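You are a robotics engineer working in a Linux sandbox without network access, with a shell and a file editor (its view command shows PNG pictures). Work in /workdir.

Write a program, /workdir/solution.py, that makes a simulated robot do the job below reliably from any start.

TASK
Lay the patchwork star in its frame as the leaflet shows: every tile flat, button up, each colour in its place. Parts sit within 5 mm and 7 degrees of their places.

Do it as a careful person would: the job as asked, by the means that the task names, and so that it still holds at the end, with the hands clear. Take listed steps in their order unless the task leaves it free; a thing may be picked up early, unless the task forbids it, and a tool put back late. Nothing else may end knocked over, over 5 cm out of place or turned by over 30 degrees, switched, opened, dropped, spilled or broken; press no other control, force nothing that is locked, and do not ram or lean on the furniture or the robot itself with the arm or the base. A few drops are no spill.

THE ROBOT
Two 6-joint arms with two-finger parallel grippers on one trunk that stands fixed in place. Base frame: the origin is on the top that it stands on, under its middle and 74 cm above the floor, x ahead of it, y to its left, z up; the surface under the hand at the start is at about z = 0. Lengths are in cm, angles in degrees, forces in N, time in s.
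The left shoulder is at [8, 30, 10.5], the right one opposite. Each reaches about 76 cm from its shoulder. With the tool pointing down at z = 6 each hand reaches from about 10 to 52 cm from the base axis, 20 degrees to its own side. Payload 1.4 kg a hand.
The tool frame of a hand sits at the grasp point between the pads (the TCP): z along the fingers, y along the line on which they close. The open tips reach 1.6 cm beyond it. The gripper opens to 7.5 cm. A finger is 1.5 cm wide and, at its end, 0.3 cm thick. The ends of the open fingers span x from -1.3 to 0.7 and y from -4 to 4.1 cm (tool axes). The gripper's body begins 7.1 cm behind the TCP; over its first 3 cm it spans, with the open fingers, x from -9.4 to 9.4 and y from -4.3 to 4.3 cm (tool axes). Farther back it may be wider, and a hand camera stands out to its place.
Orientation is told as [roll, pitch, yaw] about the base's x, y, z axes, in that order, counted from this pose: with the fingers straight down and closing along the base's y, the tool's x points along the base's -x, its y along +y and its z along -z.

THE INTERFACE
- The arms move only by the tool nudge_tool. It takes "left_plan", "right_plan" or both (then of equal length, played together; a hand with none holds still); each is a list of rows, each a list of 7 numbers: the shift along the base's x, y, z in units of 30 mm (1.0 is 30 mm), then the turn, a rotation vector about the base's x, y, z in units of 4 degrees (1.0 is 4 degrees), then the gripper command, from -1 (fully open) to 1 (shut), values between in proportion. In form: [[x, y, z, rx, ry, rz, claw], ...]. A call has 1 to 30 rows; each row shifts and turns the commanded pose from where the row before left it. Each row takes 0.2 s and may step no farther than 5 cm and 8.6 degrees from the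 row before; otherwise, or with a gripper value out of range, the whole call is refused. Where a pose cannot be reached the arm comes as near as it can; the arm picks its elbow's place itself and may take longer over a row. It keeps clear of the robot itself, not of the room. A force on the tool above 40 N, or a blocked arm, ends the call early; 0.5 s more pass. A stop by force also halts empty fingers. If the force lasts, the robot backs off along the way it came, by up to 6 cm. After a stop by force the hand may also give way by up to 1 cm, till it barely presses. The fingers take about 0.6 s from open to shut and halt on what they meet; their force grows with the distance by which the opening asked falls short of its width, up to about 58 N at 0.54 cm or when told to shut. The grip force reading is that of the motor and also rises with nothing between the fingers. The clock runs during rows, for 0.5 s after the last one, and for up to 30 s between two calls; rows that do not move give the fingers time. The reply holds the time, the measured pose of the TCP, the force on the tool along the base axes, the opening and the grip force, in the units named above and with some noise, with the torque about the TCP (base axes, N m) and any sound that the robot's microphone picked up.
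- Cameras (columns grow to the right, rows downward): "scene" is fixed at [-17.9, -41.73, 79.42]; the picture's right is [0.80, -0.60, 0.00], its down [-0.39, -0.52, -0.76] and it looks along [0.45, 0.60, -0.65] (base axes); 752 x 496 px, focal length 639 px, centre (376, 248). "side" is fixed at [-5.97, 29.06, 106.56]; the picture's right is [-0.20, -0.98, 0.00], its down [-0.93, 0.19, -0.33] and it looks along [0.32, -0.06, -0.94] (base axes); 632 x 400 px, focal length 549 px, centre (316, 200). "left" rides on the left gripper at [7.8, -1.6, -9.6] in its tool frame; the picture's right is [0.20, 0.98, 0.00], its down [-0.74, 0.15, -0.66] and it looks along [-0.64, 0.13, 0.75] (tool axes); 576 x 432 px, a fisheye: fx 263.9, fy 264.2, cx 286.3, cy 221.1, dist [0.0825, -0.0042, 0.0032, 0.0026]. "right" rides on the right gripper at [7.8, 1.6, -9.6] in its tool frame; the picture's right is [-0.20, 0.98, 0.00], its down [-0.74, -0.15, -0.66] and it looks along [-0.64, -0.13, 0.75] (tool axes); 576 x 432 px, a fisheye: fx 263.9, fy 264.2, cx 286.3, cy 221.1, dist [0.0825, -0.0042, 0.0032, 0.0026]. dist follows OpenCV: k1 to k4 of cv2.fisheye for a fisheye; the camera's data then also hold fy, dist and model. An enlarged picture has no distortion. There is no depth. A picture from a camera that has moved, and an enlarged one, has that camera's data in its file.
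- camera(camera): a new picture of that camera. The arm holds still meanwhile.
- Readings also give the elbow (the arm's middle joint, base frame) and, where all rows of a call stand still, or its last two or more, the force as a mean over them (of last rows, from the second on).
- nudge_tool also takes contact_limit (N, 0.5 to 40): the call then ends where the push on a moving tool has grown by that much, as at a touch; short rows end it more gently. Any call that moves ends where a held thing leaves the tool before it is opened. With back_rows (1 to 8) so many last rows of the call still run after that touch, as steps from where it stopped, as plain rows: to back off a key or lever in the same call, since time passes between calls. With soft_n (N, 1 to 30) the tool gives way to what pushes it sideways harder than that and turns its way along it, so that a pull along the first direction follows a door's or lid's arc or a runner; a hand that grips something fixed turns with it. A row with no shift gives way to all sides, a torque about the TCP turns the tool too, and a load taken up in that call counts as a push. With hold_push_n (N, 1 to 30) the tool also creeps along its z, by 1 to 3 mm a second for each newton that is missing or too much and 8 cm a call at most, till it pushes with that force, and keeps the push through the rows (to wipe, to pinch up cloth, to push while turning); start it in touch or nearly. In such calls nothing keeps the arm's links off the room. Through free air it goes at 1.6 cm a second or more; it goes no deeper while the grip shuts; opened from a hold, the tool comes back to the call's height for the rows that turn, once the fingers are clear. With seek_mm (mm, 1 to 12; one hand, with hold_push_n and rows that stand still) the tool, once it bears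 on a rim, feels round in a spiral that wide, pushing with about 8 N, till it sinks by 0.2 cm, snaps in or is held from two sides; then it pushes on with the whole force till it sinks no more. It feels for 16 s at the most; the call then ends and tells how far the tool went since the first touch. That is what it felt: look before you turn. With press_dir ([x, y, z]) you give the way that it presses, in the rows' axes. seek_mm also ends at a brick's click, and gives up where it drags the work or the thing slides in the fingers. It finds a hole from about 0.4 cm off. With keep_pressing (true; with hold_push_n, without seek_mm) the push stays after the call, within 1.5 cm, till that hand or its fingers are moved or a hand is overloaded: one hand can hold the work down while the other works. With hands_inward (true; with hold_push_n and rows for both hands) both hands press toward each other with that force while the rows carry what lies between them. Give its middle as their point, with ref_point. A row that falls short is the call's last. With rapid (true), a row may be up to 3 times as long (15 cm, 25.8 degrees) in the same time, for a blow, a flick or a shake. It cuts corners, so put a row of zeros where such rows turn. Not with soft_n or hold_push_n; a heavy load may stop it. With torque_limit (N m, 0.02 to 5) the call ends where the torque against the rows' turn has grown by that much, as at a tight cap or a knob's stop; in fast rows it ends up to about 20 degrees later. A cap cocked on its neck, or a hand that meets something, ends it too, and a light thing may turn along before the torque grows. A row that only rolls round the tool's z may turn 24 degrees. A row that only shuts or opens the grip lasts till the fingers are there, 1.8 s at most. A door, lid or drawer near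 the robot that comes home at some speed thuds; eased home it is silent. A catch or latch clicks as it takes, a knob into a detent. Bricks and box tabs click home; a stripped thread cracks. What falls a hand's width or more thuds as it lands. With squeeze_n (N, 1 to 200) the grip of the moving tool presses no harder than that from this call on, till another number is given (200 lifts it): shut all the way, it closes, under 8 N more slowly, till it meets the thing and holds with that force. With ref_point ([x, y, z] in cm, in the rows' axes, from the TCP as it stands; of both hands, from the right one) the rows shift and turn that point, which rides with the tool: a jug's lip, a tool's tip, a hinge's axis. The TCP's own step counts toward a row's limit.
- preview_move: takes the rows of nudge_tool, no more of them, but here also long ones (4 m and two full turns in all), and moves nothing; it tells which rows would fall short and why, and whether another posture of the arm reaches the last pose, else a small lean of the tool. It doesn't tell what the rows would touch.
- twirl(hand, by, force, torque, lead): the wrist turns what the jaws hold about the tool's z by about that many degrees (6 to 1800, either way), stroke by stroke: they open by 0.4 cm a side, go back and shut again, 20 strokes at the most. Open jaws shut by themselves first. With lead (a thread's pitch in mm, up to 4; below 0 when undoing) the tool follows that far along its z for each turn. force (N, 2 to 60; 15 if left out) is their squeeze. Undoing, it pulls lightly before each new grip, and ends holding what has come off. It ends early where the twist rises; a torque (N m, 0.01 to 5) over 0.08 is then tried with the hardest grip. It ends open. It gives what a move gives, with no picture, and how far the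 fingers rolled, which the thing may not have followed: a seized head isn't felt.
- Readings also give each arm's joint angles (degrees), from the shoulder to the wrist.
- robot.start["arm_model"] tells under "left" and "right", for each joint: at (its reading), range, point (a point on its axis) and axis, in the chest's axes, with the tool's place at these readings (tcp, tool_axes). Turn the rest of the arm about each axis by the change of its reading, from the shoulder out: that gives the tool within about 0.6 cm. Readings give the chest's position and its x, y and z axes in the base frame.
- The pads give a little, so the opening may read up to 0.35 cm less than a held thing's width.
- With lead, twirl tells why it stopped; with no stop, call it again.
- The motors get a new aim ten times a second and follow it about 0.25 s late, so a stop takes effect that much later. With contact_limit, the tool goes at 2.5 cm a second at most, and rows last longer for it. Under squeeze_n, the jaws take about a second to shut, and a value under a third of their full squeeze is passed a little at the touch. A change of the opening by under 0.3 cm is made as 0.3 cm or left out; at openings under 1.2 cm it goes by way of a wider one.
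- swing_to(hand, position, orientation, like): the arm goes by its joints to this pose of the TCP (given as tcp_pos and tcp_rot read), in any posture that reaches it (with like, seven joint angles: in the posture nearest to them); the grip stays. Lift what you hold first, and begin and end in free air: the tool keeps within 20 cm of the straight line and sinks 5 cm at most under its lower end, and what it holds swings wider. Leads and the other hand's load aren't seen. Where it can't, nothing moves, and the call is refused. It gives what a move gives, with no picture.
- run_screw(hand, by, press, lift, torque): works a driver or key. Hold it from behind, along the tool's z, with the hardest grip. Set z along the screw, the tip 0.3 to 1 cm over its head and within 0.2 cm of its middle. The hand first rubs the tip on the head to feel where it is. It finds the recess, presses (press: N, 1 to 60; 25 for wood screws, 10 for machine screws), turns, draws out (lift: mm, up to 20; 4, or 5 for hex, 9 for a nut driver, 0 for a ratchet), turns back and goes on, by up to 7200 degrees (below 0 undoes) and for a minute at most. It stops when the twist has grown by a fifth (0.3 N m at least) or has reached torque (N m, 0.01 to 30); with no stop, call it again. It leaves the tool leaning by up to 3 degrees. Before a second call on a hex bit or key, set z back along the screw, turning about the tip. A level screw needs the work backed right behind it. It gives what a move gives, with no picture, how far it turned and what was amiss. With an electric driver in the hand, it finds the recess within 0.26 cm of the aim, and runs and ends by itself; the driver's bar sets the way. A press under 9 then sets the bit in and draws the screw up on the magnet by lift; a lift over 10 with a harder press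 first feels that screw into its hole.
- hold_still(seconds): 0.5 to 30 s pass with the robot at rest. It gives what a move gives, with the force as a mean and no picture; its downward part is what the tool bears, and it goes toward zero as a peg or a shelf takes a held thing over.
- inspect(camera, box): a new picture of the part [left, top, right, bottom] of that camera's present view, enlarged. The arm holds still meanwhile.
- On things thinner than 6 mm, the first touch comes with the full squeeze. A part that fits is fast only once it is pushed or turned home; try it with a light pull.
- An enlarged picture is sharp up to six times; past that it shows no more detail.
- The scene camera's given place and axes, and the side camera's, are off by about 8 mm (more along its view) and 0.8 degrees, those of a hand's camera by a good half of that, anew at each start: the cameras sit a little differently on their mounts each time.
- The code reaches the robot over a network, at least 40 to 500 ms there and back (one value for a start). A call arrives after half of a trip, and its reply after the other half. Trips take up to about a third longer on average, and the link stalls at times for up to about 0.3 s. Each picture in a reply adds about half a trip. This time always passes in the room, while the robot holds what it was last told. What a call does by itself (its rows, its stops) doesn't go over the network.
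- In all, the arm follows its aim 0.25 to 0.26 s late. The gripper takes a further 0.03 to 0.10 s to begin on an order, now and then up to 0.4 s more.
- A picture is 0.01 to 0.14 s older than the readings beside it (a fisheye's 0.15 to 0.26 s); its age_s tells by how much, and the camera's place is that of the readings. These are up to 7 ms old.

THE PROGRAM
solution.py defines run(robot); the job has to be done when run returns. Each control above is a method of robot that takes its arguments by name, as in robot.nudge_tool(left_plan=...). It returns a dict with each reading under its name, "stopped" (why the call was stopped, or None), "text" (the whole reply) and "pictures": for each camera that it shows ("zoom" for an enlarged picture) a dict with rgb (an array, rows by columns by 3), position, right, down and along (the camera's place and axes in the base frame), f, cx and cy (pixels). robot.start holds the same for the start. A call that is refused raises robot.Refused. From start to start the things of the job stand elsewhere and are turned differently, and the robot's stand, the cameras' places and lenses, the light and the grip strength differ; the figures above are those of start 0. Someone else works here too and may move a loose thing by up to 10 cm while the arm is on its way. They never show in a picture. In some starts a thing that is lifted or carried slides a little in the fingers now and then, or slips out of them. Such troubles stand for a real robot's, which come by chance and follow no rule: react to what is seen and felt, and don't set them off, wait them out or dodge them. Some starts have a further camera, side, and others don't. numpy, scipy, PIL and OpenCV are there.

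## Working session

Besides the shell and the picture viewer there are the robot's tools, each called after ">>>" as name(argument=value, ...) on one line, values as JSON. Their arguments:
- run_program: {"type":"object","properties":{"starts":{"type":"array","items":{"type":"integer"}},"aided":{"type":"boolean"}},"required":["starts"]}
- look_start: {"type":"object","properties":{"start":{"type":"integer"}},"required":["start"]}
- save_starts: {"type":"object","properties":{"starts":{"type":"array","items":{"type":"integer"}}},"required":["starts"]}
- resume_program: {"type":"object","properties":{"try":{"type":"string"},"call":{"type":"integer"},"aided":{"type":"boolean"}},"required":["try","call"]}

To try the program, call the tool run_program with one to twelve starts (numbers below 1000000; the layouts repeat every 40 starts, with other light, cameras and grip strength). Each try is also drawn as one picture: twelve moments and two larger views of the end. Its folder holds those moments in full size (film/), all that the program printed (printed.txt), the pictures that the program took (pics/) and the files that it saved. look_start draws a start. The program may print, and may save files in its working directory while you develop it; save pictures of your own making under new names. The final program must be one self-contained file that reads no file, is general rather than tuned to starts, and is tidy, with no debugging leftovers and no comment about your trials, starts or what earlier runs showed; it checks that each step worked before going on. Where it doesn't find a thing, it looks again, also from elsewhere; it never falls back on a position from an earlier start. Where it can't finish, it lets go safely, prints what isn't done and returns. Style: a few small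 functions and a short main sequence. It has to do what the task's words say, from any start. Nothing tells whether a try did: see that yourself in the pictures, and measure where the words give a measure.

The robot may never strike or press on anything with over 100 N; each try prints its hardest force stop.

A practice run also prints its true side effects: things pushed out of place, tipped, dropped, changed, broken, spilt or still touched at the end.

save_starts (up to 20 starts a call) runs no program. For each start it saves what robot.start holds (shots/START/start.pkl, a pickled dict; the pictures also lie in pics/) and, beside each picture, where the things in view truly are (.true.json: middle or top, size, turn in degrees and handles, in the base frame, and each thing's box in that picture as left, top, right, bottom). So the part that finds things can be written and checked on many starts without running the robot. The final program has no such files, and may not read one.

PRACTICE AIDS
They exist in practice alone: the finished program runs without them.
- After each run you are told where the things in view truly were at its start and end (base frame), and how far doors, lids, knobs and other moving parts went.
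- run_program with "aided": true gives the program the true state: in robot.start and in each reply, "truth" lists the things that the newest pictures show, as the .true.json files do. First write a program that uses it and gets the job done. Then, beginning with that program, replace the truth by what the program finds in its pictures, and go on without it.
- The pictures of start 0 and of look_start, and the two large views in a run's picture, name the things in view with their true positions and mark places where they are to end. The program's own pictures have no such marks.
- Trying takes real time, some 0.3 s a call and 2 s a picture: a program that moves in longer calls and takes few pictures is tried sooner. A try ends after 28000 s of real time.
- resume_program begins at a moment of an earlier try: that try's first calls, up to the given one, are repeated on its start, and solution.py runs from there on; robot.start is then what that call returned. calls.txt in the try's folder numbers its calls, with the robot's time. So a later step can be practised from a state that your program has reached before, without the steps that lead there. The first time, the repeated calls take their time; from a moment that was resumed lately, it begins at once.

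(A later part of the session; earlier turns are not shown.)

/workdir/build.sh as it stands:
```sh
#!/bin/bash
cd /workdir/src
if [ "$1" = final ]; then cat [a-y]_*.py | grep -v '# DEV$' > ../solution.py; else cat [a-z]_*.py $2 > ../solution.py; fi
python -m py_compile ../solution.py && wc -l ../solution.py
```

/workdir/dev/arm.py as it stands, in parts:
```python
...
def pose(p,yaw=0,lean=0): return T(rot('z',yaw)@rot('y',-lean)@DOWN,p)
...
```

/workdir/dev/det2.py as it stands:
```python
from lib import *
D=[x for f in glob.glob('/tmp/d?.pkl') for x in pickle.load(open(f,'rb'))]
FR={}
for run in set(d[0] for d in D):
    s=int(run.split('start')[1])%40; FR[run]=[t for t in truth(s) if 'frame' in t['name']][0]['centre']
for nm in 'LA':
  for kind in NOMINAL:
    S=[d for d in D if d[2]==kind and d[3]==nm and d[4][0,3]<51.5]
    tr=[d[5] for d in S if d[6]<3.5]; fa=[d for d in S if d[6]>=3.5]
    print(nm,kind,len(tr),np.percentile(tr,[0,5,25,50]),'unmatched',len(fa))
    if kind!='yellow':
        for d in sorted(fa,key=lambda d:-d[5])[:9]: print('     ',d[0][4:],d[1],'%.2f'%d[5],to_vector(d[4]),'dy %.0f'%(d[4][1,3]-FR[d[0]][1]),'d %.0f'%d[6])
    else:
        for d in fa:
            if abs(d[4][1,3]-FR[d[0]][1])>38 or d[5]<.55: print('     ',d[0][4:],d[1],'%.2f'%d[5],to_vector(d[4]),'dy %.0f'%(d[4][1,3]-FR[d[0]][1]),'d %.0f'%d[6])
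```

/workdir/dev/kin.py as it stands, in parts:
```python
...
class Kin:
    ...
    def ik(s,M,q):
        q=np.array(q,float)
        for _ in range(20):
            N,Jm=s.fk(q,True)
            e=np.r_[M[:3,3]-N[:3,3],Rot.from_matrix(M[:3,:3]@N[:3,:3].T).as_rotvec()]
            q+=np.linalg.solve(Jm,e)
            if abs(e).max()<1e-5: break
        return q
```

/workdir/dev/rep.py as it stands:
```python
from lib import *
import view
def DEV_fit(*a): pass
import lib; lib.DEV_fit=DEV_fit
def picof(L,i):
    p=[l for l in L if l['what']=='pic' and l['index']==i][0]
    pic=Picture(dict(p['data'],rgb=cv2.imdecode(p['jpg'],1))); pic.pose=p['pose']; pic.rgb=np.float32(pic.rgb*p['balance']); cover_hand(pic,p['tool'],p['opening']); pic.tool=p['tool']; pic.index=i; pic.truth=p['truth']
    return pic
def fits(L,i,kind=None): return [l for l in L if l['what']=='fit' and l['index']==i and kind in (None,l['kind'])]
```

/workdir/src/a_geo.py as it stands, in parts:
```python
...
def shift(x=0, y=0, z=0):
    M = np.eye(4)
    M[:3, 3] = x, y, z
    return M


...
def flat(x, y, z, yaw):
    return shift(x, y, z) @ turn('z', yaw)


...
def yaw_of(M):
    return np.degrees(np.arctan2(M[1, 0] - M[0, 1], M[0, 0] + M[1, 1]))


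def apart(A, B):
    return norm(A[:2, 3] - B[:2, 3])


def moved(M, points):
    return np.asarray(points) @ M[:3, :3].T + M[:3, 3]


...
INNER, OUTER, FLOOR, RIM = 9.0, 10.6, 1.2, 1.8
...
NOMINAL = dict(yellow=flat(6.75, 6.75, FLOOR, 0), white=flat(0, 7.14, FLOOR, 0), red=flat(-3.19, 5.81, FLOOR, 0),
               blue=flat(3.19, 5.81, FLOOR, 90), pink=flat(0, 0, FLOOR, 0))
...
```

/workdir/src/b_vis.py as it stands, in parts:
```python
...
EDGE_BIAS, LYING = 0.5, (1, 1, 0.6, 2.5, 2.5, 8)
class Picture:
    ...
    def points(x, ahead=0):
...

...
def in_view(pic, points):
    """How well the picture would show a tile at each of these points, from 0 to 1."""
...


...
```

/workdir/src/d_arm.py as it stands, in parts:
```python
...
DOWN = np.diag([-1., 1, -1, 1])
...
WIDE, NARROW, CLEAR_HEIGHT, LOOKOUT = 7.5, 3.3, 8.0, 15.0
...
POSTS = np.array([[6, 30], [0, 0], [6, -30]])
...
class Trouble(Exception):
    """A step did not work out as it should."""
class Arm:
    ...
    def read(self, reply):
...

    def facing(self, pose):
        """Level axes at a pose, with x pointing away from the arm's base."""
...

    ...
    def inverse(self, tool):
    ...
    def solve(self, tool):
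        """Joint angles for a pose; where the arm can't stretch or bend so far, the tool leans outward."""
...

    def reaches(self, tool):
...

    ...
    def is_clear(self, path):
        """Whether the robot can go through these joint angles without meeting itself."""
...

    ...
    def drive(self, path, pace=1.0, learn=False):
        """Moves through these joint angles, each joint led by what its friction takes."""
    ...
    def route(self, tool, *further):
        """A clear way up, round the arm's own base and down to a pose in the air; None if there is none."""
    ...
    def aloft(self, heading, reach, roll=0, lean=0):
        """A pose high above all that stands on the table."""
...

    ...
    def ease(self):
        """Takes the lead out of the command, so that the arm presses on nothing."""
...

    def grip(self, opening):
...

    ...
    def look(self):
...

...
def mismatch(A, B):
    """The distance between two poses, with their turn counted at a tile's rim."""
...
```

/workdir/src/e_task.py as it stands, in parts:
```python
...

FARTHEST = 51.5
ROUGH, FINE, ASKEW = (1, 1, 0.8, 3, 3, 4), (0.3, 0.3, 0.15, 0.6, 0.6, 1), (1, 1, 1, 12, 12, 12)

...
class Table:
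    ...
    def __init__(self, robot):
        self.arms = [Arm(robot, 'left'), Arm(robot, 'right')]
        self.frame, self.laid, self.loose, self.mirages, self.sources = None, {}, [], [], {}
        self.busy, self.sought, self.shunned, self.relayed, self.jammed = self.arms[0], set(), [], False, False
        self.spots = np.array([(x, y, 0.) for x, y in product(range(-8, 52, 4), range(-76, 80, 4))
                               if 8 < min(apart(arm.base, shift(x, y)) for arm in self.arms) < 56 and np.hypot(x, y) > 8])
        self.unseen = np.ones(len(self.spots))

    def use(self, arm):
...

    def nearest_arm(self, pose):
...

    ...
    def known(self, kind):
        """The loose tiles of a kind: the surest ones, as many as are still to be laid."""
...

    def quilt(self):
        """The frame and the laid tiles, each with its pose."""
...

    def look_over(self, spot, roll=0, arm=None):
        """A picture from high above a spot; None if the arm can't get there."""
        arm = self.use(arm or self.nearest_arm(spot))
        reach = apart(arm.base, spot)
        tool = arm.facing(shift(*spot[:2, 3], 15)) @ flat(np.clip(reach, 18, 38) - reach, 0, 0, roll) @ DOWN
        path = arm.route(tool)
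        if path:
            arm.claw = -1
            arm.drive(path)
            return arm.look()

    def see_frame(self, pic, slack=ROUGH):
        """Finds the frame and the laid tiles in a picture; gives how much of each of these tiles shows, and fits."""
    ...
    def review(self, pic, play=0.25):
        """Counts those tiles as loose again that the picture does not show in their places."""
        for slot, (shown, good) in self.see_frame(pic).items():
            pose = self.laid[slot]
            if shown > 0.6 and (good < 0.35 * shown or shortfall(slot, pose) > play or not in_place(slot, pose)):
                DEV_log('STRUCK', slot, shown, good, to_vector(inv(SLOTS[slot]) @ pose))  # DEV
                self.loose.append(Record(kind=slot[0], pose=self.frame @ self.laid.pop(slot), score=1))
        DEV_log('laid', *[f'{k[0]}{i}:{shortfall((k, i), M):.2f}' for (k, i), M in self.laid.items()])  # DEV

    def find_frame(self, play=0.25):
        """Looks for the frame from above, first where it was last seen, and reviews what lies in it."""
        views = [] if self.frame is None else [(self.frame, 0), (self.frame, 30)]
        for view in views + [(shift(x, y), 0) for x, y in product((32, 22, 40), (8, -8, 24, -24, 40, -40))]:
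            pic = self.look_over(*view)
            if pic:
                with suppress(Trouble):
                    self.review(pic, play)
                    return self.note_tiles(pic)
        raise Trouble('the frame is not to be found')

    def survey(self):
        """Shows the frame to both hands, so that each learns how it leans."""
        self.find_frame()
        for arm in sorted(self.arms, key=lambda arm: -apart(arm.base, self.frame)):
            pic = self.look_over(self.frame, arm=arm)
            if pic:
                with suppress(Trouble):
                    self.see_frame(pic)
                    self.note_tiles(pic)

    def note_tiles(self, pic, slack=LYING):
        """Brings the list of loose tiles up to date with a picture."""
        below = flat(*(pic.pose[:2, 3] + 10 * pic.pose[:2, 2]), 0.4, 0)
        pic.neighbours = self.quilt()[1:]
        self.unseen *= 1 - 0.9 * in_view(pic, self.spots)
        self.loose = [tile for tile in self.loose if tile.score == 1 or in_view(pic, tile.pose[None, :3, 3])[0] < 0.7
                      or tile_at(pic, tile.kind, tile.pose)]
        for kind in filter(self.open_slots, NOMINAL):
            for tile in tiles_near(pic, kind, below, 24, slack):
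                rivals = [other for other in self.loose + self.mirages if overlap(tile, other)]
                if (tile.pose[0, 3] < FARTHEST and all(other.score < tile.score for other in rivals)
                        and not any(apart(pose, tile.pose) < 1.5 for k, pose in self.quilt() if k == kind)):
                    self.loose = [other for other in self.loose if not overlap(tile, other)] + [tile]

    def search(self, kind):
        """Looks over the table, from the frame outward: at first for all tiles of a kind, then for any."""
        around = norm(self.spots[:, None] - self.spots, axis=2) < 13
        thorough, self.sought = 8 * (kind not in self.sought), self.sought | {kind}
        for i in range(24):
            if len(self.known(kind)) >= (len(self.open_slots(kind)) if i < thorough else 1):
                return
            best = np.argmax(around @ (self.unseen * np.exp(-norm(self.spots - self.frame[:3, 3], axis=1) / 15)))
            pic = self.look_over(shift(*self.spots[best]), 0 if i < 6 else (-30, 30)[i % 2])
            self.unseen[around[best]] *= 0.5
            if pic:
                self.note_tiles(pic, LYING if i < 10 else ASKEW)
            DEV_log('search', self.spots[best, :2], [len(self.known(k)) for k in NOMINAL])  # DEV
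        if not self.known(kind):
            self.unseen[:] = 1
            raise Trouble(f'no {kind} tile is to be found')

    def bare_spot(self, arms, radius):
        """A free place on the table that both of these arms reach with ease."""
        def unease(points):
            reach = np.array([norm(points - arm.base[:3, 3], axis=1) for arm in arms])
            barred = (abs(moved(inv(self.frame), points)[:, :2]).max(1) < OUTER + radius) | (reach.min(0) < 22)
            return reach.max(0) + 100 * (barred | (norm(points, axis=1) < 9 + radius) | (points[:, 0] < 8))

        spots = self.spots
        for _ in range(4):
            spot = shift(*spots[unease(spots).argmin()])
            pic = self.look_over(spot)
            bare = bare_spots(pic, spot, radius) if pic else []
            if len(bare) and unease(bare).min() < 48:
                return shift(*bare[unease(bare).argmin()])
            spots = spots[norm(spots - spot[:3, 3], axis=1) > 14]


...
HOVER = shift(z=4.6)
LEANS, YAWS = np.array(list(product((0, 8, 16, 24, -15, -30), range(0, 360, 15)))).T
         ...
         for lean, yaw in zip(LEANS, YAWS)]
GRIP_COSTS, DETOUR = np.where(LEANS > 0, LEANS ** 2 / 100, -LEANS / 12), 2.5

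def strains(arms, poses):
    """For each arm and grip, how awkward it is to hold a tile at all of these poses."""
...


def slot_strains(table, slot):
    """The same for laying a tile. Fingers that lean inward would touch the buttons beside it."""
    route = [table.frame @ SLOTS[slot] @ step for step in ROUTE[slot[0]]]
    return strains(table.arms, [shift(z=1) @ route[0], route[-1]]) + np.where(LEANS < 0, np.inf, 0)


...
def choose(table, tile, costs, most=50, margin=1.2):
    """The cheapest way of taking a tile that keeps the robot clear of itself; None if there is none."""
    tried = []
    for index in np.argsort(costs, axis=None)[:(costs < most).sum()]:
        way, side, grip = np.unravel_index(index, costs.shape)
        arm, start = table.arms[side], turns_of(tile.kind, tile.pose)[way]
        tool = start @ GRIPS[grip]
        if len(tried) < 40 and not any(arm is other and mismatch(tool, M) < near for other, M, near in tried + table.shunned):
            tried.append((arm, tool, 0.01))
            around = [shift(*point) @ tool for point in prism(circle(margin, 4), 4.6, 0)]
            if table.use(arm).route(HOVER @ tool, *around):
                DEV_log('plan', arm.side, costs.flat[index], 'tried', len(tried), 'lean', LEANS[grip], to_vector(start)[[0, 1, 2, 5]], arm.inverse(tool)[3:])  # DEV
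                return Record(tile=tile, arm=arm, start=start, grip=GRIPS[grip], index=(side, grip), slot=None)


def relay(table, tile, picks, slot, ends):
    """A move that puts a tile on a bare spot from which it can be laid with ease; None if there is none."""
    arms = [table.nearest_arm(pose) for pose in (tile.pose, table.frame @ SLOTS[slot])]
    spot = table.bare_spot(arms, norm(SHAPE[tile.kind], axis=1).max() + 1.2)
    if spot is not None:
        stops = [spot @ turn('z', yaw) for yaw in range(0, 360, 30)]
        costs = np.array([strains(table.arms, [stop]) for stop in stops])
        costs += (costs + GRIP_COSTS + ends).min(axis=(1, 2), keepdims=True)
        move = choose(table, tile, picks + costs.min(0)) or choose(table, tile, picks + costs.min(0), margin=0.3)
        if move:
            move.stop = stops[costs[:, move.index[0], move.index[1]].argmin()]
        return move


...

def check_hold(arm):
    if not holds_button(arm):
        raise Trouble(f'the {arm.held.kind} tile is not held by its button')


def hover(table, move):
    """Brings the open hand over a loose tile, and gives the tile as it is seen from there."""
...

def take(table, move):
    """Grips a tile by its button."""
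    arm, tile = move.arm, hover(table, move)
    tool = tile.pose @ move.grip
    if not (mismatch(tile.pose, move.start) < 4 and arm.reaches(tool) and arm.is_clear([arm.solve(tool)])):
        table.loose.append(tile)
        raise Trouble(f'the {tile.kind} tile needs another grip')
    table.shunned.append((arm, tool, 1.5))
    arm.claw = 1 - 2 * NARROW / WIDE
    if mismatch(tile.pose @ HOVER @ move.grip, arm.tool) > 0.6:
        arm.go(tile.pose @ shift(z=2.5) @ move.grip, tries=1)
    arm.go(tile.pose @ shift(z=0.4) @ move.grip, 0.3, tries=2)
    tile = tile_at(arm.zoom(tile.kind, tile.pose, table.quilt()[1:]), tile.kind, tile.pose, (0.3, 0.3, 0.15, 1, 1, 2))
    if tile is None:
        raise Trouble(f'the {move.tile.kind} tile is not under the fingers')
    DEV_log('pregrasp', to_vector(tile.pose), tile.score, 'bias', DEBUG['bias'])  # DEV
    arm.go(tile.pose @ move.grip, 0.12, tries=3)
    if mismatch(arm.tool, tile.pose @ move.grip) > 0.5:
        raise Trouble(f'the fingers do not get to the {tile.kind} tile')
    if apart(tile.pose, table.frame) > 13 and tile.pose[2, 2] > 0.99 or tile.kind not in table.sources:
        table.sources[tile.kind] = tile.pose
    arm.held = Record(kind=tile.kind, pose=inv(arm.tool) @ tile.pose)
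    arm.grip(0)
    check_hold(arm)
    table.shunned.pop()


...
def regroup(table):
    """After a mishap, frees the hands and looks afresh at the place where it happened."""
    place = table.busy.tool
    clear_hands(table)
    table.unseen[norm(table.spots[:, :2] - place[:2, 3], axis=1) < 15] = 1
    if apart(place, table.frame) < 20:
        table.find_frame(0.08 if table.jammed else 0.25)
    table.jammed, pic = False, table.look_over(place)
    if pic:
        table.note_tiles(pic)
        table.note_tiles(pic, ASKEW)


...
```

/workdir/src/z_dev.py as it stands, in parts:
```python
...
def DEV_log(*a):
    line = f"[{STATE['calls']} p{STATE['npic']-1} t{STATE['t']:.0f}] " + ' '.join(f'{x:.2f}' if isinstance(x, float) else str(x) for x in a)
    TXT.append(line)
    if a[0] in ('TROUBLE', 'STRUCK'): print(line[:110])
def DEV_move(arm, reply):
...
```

```bash
cd /workdir; python - <<'E'
def sub(f,a,b,n=1):
    s=open(f).read(); assert s.count(a)>=1,(f,a); assert n!=1 or s.count(a)==1,(f,a); open(f,'w').write(s.replace(a,b))
V,A,T='src/b_vis.py','src/d_arm.py','src/e_task.py'
sub(T,"FARTHEST = 51.5\n","FARTHEST, SIDEWAYS = 51.5, 42\n")
sub(T,'''        self.spots = np.array([(x, y, 0.) for x, y in product(range(-8, 52, 4), range(-76, 80, 4))
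                               if 8 < min(apart(arm.base, shift(x, y)) for arm in self.arms) < 56 and np.hypot(x, y) > 8])
        self.unseen = np.ones(len(self.spots))
''','''        self.spots = np.array([(x, y, 0.) for x, y in product(range(-3, 52, 3), range(-78, 80, 3))
                               if norm(POSTS - [x, y], axis=1).min() > 7])
        self.unseen, self.lookouts = np.ones(len(self.spots)), []
''')
sub(T,'''    def look_over(self, spot, roll=0, arm=None):
        """A picture from high above a spot; None if the arm can't get there."""
        arm = self.use(arm or self.nearest_arm(spot))
        reach = apart(arm.base, spot)
        tool = arm.facing(shift(*spot[:2, 3], 15)) @ flat(np.clip(reach, 18, 38) - reach, 0, 0, roll) @ DOWN
        path = arm.route(tool)
        if path:
            arm.claw = -1
            arm.drive(path)
            return arm.look()
''','''    def look_from(self, arm, tool):
        """A picture from a pose in the air; None if the arm can't get there."""
        path = self.use(arm).route(tool)
        if path:
            arm.claw = -1
            arm.drive(path)
            return arm.look()

    def look_over(self, spot, roll=0, arm=None):
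        arm = arm or self.nearest_arm(spot)
        return self.look_from(arm, arm.aloft(yaw_of(arm.facing(spot)), np.clip(apart(arm.base, spot), 18, 38), roll))

    def look_round(self, centre, radius):
        """A picture from the lookout that shows most of what is still unseen round a place."""
        wanted = self.unseen * np.exp(-norm(self.spots - centre[:3, 3], axis=1) / radius)
        while True:
            best = max(self.lookouts, key=lambda at: at.shows @ wanted * (1.2 if at.arm is self.busy else 1))
            best.shows *= 0.3
            pic = self.look_from(best.arm, best.tool)
            DEV_log('lookout', best.arm.side, best.tool[:2, 3], best.arm.inverse(best.tool)[[0, 5]], bool(pic))  # DEV
            if pic:
                return pic
''')
sub(T,'''(8, -8, 24, -24, 40, -40))]''','''(8, -8, 24, -24))]''')
sub(T,'''        """Shows the frame to both hands, so that each learns how it leans."""
        self.find_frame()
''','''        """Shows the frame to both hands, so that each learns how it leans, and lists the lookouts round it."""
        self.find_frame()
''')
sub(T,'''                    self.see_frame(pic)
                    self.note_tiles(pic)
''','''                    self.see_frame(pic)
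                    self.note_tiles(pic)
            for heading, (reach, lean), roll in product(range(-75, 76, 15), ((19, -20), (26, 0), (34, 0)), (-40, 0, 40)):
                tool = arm.aloft(heading, reach, roll, lean)
                if abs(tool[1, 3] - self.frame[1, 3]) < SIDEWAYS and norm(tool[:2, 3]) > 21:
                    shows = in_view(arm.view, moved(arm.view.pose @ inv(tool @ arm.mount), self.spots))
                    self.lookouts.append(Record(arm=arm, tool=tool, shows=shows))
''')
sub(T,'''                if (tile.pose[0, 3] < FARTHEST and all(other.score < tile.score for other in rivals)
                        and not any(apart(pose, tile.pose) < 1.5 for k, pose in self.quilt() if k == kind)):
''','''                if (tile.pose[0, 3] < FARTHEST and tile.pose[2, 2] > 0.85
                        and tile.score > max([0.48] + [other.score for other in rivals])
                        and not any(apart(pose, tile.pose) < 3 for k, pose in self.quilt() if k == kind)):
''')
sub(T,'''        around = norm(self.spots[:, None] - self.spots, axis=2) < 13
''','')
sub(T,'''            best = np.argmax(around @ (self.unseen * np.exp(-norm(self.spots - self.frame[:3, 3], axis=1) / 15)))
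            pic = self.look_over(shift(*self.spots[best]), 0 if i < 6 else (-30, 30)[i % 2])
            self.unseen[around[best]] *= 0.5
            if pic:
                self.note_tiles(pic, LYING if i < 10 else ASKEW)
            DEV_log('search', self.spots[best, :2], [len(self.known(k)) for k in NOMINAL])  # DEV
''','''            self.note_tiles(self.look_round(self.frame, 15), LYING if i < 14 else ASKEW)
            DEV_log('search', [len(self.known(k)) for k in NOMINAL])  # DEV
''')
sub(T,'''        """A free place on the table that both of these arms reach with ease."""
        def unease(points):
            reach = np.array([norm(points - arm.base[:3, 3], axis=1) for arm in arms])
            barred = (abs(moved(inv(self.frame), points)[:, :2]).max(1) < OUTER + radius) | (reach.min(0) < 22)
            return reach.max(0) + 100 * (barred | (norm(points, axis=1) < 9 + radius) | (points[:, 0] < 8))

''','''        """A free place that both of these arms reach with ease: the frame's middle, or else on the table near it."""
        def unease(points):
            reach = np.array([norm(points[:, :2] - arm.base[:2, 3], axis=1) for arm in arms])
            beside = abs(moved(inv(self.frame), points)[:, :2]).max(1)
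            barred = (beside < OUTER + radius) | (beside > 30) | (reach.min(0) < 20) | (norm(points, axis=1) < 16)
            return reach.max(0) + 100 * (barred | (points[:, 0] < 8))

        if radius < 7 and max(apart(arm.base, self.frame) for arm in arms) < 45:
            return self.frame @ shift(z=FLOOR)
''')
sub(T,"LEANS ** 2 / 100,","LEANS ** 2 / 200,")
sub(T,"    return strains(table.arms, [shift(z=1) @ route[0], route[-1]]) + np.where(LEANS < 0, np.inf, 0)","    return 1.5 * strains(table.arms, [shift(z=1) @ route[0], route[-1]]) + np.where(LEANS < 0, np.inf, 0)")
sub(T,'''            if table.use(arm).route(HOVER @ tool, *around):
''','''            table.use(arm).grip(NARROW)
            if arm.route(HOVER @ tool, *around):
''')
sub(T,"for yaw in range(0, 360, 30)]","for yaw in range(0, 360, 45)]")
sub(T,'''    """Grips a tile by its button."""
    arm, tile = move.arm, hover(table, move)
    tool = tile.pose @ move.grip
    if not (mismatch(tile.pose, move.start) < 4 and arm.reaches(tool) and arm.is_clear([arm.solve(tool)])):
        table.loose.append(tile)
        raise Trouble(f'the {tile.kind} tile needs another grip')
    table.shunned.append((arm, tool, 1.5))
    arm.claw = 1 - 2 * NARROW / WIDE
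''','''    """Grips a tile by its button; False if it turns out to need another grip."""
    arm, tile = move.arm, hover(table, move)
    tool = tile.pose @ move.grip
    table.shunned.append((arm, tool, 0.8))
    arm.grip(NARROW)
    if not (mismatch(tile.pose, move.start) < 4 and arm.reaches(tool) and arm.is_clear([arm.solve(tool)])):
        DEV_log('REGRIP', mismatch(tile.pose, move.start), arm.reaches(tool))  # DEV
        table.loose.append(Record(kind=tile.kind, pose=tile.pose, score=1))
        return False
''')
sub(T,'''    check_hold(arm)
    table.shunned.pop()
''','''    check_hold(arm)
    table.shunned.clear()
    return True
''')
sub(T,'''    take(table, move)
    table.relayed''','''    if not take(table, move):
        return
    table.relayed''')
sub(T,'''    table.jammed, pic = False, table.look_over(place)
    if pic:
        table.note_tiles(pic)
        table.note_tiles(pic, ASKEW)
''','''    table.jammed, pic = False, table.look_round(place, 5)
    table.note_tiles(pic)
    table.note_tiles(pic, ASKEW)
''')
sub('src/z_dev.py',"('TROUBLE', 'STRUCK')","('TROUBLE', 'STRUCK', 'REGRIP')")
E
./build.sh dev; cd dev; for s in 22 3; do (timeout 550 python mock.py $s > /tmp/m$s.txt 2>&1; cp ../runs/mock/log.txt /tmp/ml$s.txt) ; done; tail -5 /tmp/m22.txt /tmp/m3.txt; grep -E "look|search|plan" /tmp/ml22.txt /tmp/ml3.txt | cut -c1-150
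```

```text
1189 ../solution.py
/tmp/ml22.txt:[16 p5 t28] lookout right [ 24.35 -25.08] [20.95 34.3 ] True
/tmp/ml22.txt:[16 p5 t28] search [3, 2, 2, 4, 1]
/tmp/ml22.txt:[19 p6 t33] lookout right [ 38.84 -21.2 ] [ 10.8 -35.8] True
/tmp/ml22.txt:[19 p6 t33] search [3, 2, 1, 4, 1]
/tmp/ml22.txt:[24 p7 t42] lookout left [19.44 16.56] [-45.1    0.17] True
/tmp/ml22.txt:[24 p7 t42] search [3, 4, 1, 4, 1]
/tmp/ml22.txt:[27 p8 t46] lookout left [38.84 21.2 ] [-10.76  35.76] True
/tmp/ml22.txt:[27 p8 t46] search [3, 4, 1, 4, 1]
/tmp/ml22.txt:[32 p9 t54] lookout right [ 28.52 -43.  ] [-35.34 -34.66] True
/tmp/ml22.txt:[32 p9 t54] search [4, 4, 2, 4, 1]
/tmp/ml22.txt:[34 p9 t56] plan right 0.61 tried 1 lean 8 [ 46.02 -41.43   0.88 -72.81] [-17.86   0.47   3.02]
/tmp/ml22.txt:[61 p17 t94] plan right 0.04 tried 1 lean 0 [ 39.18 -26.4    0.9  151.33] [-16.26  -1.58   8.28]
/tmp/ml22.txt:[93 p29 t133] plan right 0.04 tried 1 lean 0 [ 31.83 -33.98   0.98 -11.75] [-20.18  -0.82 -16.08]
/tmp/ml22.txt:[121 p38 t171] plan right 4.22 tried 1 lean 0 [ 15.11 -30.26   0.66  29.04] [  0.36  -0.06 110.73]
/tmp/ml22.txt:[154 p46 t231] plan left 0.32 tried 1 lean 0 [32.29 25.88  0.98 17.97] [-19.79   0.46  -2.44]
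/tmp/ml22.txt:[183 p55 t269] plan left 0.44 tried 1 lean 0 [  22.84   35.02    0.7  -160.16] [-20.97   0.31  27.39]
/tmp/ml22.txt:[215 p63 t323] plan right 1.69 tried 1 lean 16 [  28.56   12.8     0.93 -141.33] [-19.91   0.72   6.24]
/tmp/ml22.txt:[251 p75 t373] plan left 2.57 tried 1 lean 16 [ 11.27  14.52   0.67 171.94] [-19.39 -15.25 -74.18]
/tmp/ml22.txt:[290 p87 t436] lookout right [ 19.44 -16.56] [45.21 -0.34] True
/tmp/ml22.txt:[290 p87 t436] search [0, 0, 3, 4, 1]
/tmp/ml22.txt:[293 p88 t440] lookout right [30.04 -5.96] [49.52 35.48] True
/tmp/ml22.txt:[293 p88 t440] search [0, 0, 3, 4, 1]
/tmp/ml22.txt:[298 p89 t449] lookout left [24.35 25.08] [-20.8  -34.55] True
/tmp/ml22.txt:[298 p89 t449] search [0, 0, 3, 4, 1]
/tmp/ml22.txt:[303 p90 t457] lookout right [ 35.44 -47.  ] [-29.82  -0.18] True
/tmp/ml22.txt:[303 p90 t457] search [0, 0, 3, 4, 1]
/tmp/ml22.txt:[306 p91 t461] lookout right [ 15.5  -46.45] [-53.98  34.2 ] True
/tmp/ml22.txt:[306 p91 t461] search [0, 0, 3, 4, 1]
/tmp/ml22.txt:[309 p92 t468] lookout right [ 19.44 -16.56] [51.02 34.2 ] True
/tmp/ml22.txt:[309 p92 t468] search [0, 0, 3, 4, 1]
/tmp/ml22.txt:[314 p93 t476] lookout left [24.35 34.92] [  9.2  -34.55] True
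/tmp/ml22.txt:[314 p93 t476] search [0, 0, 3, 4, 1]
/tmp/ml22.txt:[317 p94 t480] lookout left [40. 30.] [ -4.33 -35.67] True
/tmp/ml22.txt:[317 p94 t480] search [0, 0, 3, 4, 1]
/tmp/ml22.txt:[321 p94 t486] plan right 0.27 tried 1 lean 0 [  38.85  -33.92    0.91 -124.6 ] [-16.83  -0.08   1.95]
/tmp/ml22.txt:[347 p102 t521] plan right 0.03 tried 1 lean 0 [ 31.79 -41.63   0.99  32.12] [-19.14  -0.34   9.79]
/tmp/ml22.txt:[375 p112 t559] plan right 0.26 tried 1 lean 0 [ 24.71 -26.32   0.89  72.24] [-21.53  -0.94 -37.26]
/tmp/ml22.txt:[404 p121 t599] lookout right [ 35.44 -13.  ] [34.51 35.49] True
/tmp/ml22.txt:[404 p121 t599] search [0, 0, 1, 4, 1]
/tmp/ml22.txt:[406 p121 t601] plan right 0.85 tried 1 lean 0 [ 46.35 -26.34   0.85 165.33] [-12.51  -0.98 -74.67]
/tmp/ml22.txt:[441 p133 t649] plan right 0.35 tried 1 lean 8 [ 46.09 -33.95   0.82  18.68] [-20.54  -0.37  -5.26]
/tmp/ml22.txt:[467 p141 t688] plan right 0.00 tried 1 lean 0 [ 39.31 -41.54   0.77 -58.67] [-15.76  -1.09   4.39]
/tmp/ml22.txt:[493 p149 t725] plan right 0.24 tried 1 lean 0 [ 31.8  -26.44   0.89 -53.16] [-20.65  -0.97  37.77]
/tmp/ml22.txt:[519 p157 t758] plan right 0.49 tried 1 lean 0 [ 24.77 -33.94   0.83  -4.1 ] [-21.04  -0.93 -57.74]
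/tmp/ml22.txt:[560 p170 t818] plan left 0.71 tried 1 lean 8 [42.79 20.04  0.77 41.88] [-21.98   0.11  -2.66]
/tmp/ml3.txt:[19 p5 t36] lookout left [24.35 34.92] [  9.17 -34.49] True
/tmp/ml3.txt:[19 p5 t36] search [2, 4, 4, 4, 1]
/tmp/ml3.txt:[22 p6 t41] lookout left [35.44 47.  ] [29.99  0.01] True
/tmp/ml3.txt:[22 p6 t41] search [2, 4, 4, 4, 1]
/tmp/ml3.txt:[25 p7 t45] lookout left [15.5  46.45] [ 54.17 -34.49] True
/tmp/ml3.txt:[25 p7 t45] search [2, 4, 4, 4, 1]
/tmp/ml3.txt:[28 p8 t52] lookout left [38.84 21.2 ] [-10.67  35.67] True
/tmp/ml3.txt:[28 p8 t52] search [2, 4, 4, 4, 1]
/tmp/ml3.txt:[33 p9 t61] lookout right [ 28.52 -17.  ] [35.36 34.64] True
/tmp/ml3.txt:[33 p9 t61] search [3, 4, 4, 4, 1]
/tmp/ml3.txt:[38 p10 t71] lookout left [19.44 16.56] [-50.83 -34.49] True
/tmp/ml3.txt:[38 p10 t71] search [3, 4, 4, 4, 1]
/tmp/ml3.txt:[42 p11 t80] lookout left [30.04 54.04] [44.99  0.01] True
/tmp/ml3.txt:[42 p11 t80] search [3, 4, 4, 4, 1]
/tmp/ml3.txt:[45 p12 t84] lookout left [12.73 55.11] [80.51 34.49] True
/tmp/ml3.txt:[45 p12 t84] search [3, 4, 4, 4, 1]
/tmp/ml3.txt:[47 p12 t86] plan left 0.34 tried 1 lean 0 [ 14.16  -2.07   0.45 121.04] [-17.14  -0.17 -11.88]
/tmp/ml3.txt:[75 p20 t130] plan left 0.39 tried 1 lean 0 [  38.83    3.75    0.79 -167.49] [ -6.86   0.42 -49.4 ]
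/tmp/ml3.txt:[101 p28 t164] plan left 0.60 tried 1 lean 8 [31.69 -4.57  0.67 -4.41] [-15.79   1.04   3.94]
/tmp/ml3.txt:[133 p37 t209] lookout right [ 19.44 -16.56] [44.87  0.22] True
/tmp/ml3.txt:[133 p37 t209] search [0, 4, 4, 4, 1]
/tmp/ml3.txt:[136 p38 t213] lookout right [30.04 -5.96] [49.22 35.78] True
/tmp/ml3.txt:[136 p38 t213] search [1, 4, 4, 4, 1]
/tmp/ml3.txt:[145 p39 t234] plan right 0.75 tried 1 lean 8 [  45.77  -11.78    0.76 -105.77] [-13.59   4.31  33.15]
/tmp/ml3.txt:[173 p41 t285] plan left 0.07 tried 1 lean 0 [ 16.33  -0.    -0.31 -90.  ] [-19.94   0.29  -3.41]
/tmp/ml3.txt:[200 p49 t324] plan left 0.34 tried 1 lean 0 [ 15.25  44.49   0.58 140.92] [-20.77  -0.39  43.57]
/tmp/ml3.txt:[228 p57 t367] plan left 0.30 tried 1 lean 0 [ 30.44  42.17   0.79 155.05] [-20.64  -0.24  -5.72]
/tmp/ml3.txt:[256 p65 t404] plan left 0.18 tried 1 lean 0 [23.35 59.37  0.78 41.03] [-16.79  -0.16  37.34]
/tmp/ml3.txt:[284 p73 t447] plan left 0.24 tried 1 lean 0 [  32.36   55.84    0.8  -174.03] [-14.23   0.61 -34.57]
/tmp/ml3.txt:[312 p81 t487] plan left 1.52 tried 1 lean 0 [45.69  3.38  0.65 33.77] [  -3.65    1.08 -107.26]
/tmp/ml3.txt:[339 p89 t527] plan left 0.14 tried 1 lean 0 [24.63  3.84  0.74 84.79] [-18.26  -1.11   3.26]
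/tmp/ml3.txt:[365 p97 t560] plan left 1.47 tried 1 lean 16 [  38.58   -4.48    0.57 -151.09] [-22.81  -3.38 -14.12]
/tmp/ml3.txt:[392 p105 t598] plan left 1.88 tried 1 lean 16 [ 31.7  -11.75   0.8  -71.51] [-19.39   1.     1.89]
/tmp/ml3.txt:[420 p114 t638] plan left 0.22 tried 1 lean 0 [ 31.75   3.15   0.68 172.62] [-11.58   0.29   8.08]
/tmp/ml3.txt:[448 p124 t673] plan left 0.24 tried 1 lean 0 [ 24.51  -4.     0.71 155.63] [-11.08   0.01 -34.48]
/tmp/ml3.txt:[474 p132 t709] plan left 3.74 tried 1 lean 24 [ 45.59  -4.07   0.74 -95.26] [-24.81 -10.1  -24.19]
/tmp/ml3.txt:[506 p141 t759] plan right 0.48 tried 1 lean 0 [ 38.78 -11.74   0.7   57.21] [-14.47  -0.18  52.98]
/tmp/ml3.txt:[533 p143 t808] plan left 0.18 tried 1 lean 0 [16.33 -0.   -0.27 45.  ] [-19.78   0.26  -3.43]
/tmp/ml3.txt:[560 p151 t847] plan left 0.36 tried 1 lean 8 [42.84 49.91  0.62 30.74] [-18.75   0.74   2.37]tail: option used in invalid context -- 5
```

```bash
cd /workdir/dev; tail -n 4 /tmp/m22.txt; tail -n 4 /tmp/m3.txt; cat det.py; ls -la /tmp/d?.pkl; timeout 100 python det2.py | cut -c1-150 | head -70
```

```text
The star is laid.
real 85 cpu 102 sim 876.2000000000305 {'preview_move': (101, 0), 'nudge_tool': (316, 4), 'camera': (94, 7), 'inspect': (84, 7)} from 05:22:04
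verdict [0.19 2.79]
The star is laid.
real 81 cpu 99 sim 890.3000000000327 {'preview_move': (104, 0), 'nudge_tool': (328, 4), 'camera': (84, 7), 'inspect': (75, 7)} from 05:23:31
verdict [0.09 0.24]
from rep import *
import sys
def DEV_log(*a): pass
out=[]
for run in sys.argv[2:]:
    L=view.load(run)
    for p in [l for l in L if l['what']=='pic' and l['data'].get('model')=='fisheye' and l['opening']>7 and l['tool'][2,3]>13.5]:
        pic=picof(L,p['index']); below=flat(*(pic.pose[:2,3]+10*pic.pose[:2,2]),.4,0)
        T=p['truth'] or []
        for kind in NOMINAL:
            for nm,sl in (('L',LYING),('A',ASKEW)):
                for t in tiles_near(pic,kind,below,24,sl):
                    d=min([norm(np.array(x['centre'][:2])-t.pose[:2,3]) for x in T if x['name'].startswith(kind)]+[99])
                    out.append((run,p['index'],kind,nm,t.pose,t.score,d,apart(t.pose,pic.pose)))
pickle.dump(out,open(sys.argv[1],'wb'))
-rw-r--r-- 1 agent agent 195726 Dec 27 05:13 /tmp/d1.pkl
L yellow 48 [0.52 0.53 0.68 0.79] unmatched 54
      start6 89 0.29 [25.81  7.09  0.52 -1.17 -0.31 47.95] dy 8 d 8
      start29 6 0.43 [ 38.86 -37.3    0.41   0.17  -0.09   1.43] dy -20 d 10
      start29 161 0.44 [ 36.05 -10.83   0.75   0.08  -0.8   -5.25] dy 6 d 14
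      start4 3 0.50 [33.91 11.05  0.46  0.67 -0.58  6.19] dy -17 d 12
      start4 8 0.43 [33.54  8.12  0.51 -0.38 -0.05 -0.23] dy -20 d 10
      start11 4 0.52 [ 36.08 -19.99   0.59   1.86   0.79  -2.  ] dy -18 d 10
      start11 5 0.44 [ 38.99 -22.18   0.8   -0.17  -3.04  -2.39] dy -20 d 10
      start11 5 0.43 [ 45.41 -37.78   0.58  -0.22  -0.55  -6.63] dy -36 d 16
      start11 96 0.54 [26.19 -7.97  0.93 -1.01  0.71 -5.47] dy -6 d 13
      start11 101 0.48 [26.29 -7.75  0.93 -0.66 -0.94 -3.88] dy -6 d 13
L white 100 [0.44 0.52 0.74 0.85] unmatched 2
      start4 5 0.41 [  35.63   58.19    0.22   -0.26   -1.31 -134.53] dy 30 d 9
      start6 91 0.40 [ 39.86  28.93  -0.03   0.44   1.37 140.33] dy 30 d 28
L red 96 [0.39 0.51 0.6  0.7 ] unmatched 0
L blue 87 [0.42 0.54 0.67 0.73] unmatched 1
      start11 7 0.71 [ 29.03 -23.46   0.49  -0.32   0.45  -8.41] dy -21 d 4
L pink 23 [0.67 0.72 0.84 0.9 ] unmatched 2
      start6 45 0.46 [ 19.15 -20.19   0.73   0.87   0.31  -0.1 ] dy -19 d 49
      start6 3 0.42 [ 20.61 -20.51   0.84  -2.79  -0.13   3.4 ] dy -19 d 49
A yellow 47 [0.45 0.58 0.78 0.88] unmatched 54
      start6 89 0.25 [25.92  6.99  0.44 -1.47 -2.85 48.14] dy 8 d 8
      start29 6 0.47 [ 38.86 -37.29   0.43   0.59  -0.06   1.31] dy -20 d 10
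      start29 172 0.49 [ 18.87 -21.67   0.99   1.24  -0.47  -8.76] dy -5 d 13
      start4 8 0.46 [33.5   8.13  0.54 -0.75  0.2  -0.36] dy -20 d 10
      start11 5 0.53 [ 39.35 -22.24   0.44  -1.47  -8.01  -2.71] dy -20 d 10
      start11 5 0.40 [ 45.36 -37.75   0.64  -0.93  -1.01  -6.62] dy -36 d 16
      start11 96 0.50 [26.12 -7.91  1.05 -2.47  1.06 -5.11] dy -6 d 13
      start11 99 0.53 [ 25.    -7.47   1.09  -0.02  -0.07 -10.26] dy -5 d 13
A white 100 [0.47 0.5  0.75 0.84] unmatched 11
      start11 99 0.60 [ 41.47  11.75  -0.08   1.47  69.03 161.36] dy 14 d 10
      start11 4 0.59 [ 41.95  12.81  -0.15   2.42  64.97 161.25] dy 15 d 11
      start22 3 0.56 [ 33.3  -22.65  -0.25  37.81  -0.76   2.82] dy -16 d 36
      start29 172 0.52 [ 25.15  -1.71  -0.39  -0.59  75.84 160.61] dy 15 d 9
      start6 4 0.46 [ 35.92  13.26  -0.45  -3.84  72.05 159.7 ] dy 15 d 14
      start22 4 0.42 [ 49.85 -17.14  -0.2   27.6   27.42  88.21] dy -11 d 37
      start6 3 0.41 [46.6  -0.55 -0.22 24.42 25.59 91.02] dy 1 d 31
      start29 7 0.41 [ -13.9    -0.12    0.     -8.85  -64.03 -158.41] dy 17 d 24
      start6 8 0.40 [41.45 22.64  0.05  1.15  0.23 50.47] dy 24 d 16
A red 98 [0.46 0.49 0.64 0.73] unmatched 0
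A blue 86 [0.47 0.57 0.68 0.73] unmatched 2
      start11 7 0.68 [ 28.92 -23.43   0.6   -0.42   0.9   -8.32] dy -21 d 4
      start11 101 0.36 [25.92 -3.9   0.37 -4.49  3.32 -6.36] dy -2 d 18
A pink 23 [0.67 0.72 0.87 0.9 ] unmatched 2
      start6 3 0.46 [ 20.57 -20.65   0.73  -3.72  -0.18   3.5 ] dy -19 d 49
      start11 99 0.42 [ 43.9   14.48   1.05  -8.59  -6.02 -10.69] dy 17 d 11
```

```bash
cd /workdir; python - <<'E'
def sub(f,a,b,n=1):
    s=open(f).read(); assert s.count(a)>=1,(f,a); assert n!=1 or s.count(a)==1,(f,a); open(f,'w').write(s.replace(a,b))
V,A,T='src/b_vis.py','src/d_arm.py','src/e_task.py'
sub(T,"        while True:\n            best = max(","        for _ in range(20):\n            best = max(")
sub(T,'''            if pic:
                return pic

''','''            if pic:
                return pic
        raise Trouble('no lookout can be reached')

''')
sub(T,"max([0.48] + [other","max([0.48 if slack is LYING else 0.3] + [other")
sub(T,"self.look_round(self.frame, 15)","self.look_round(self.frame, 20)")
E
./build.sh dev
```

```text
1190 ../solution.py
```

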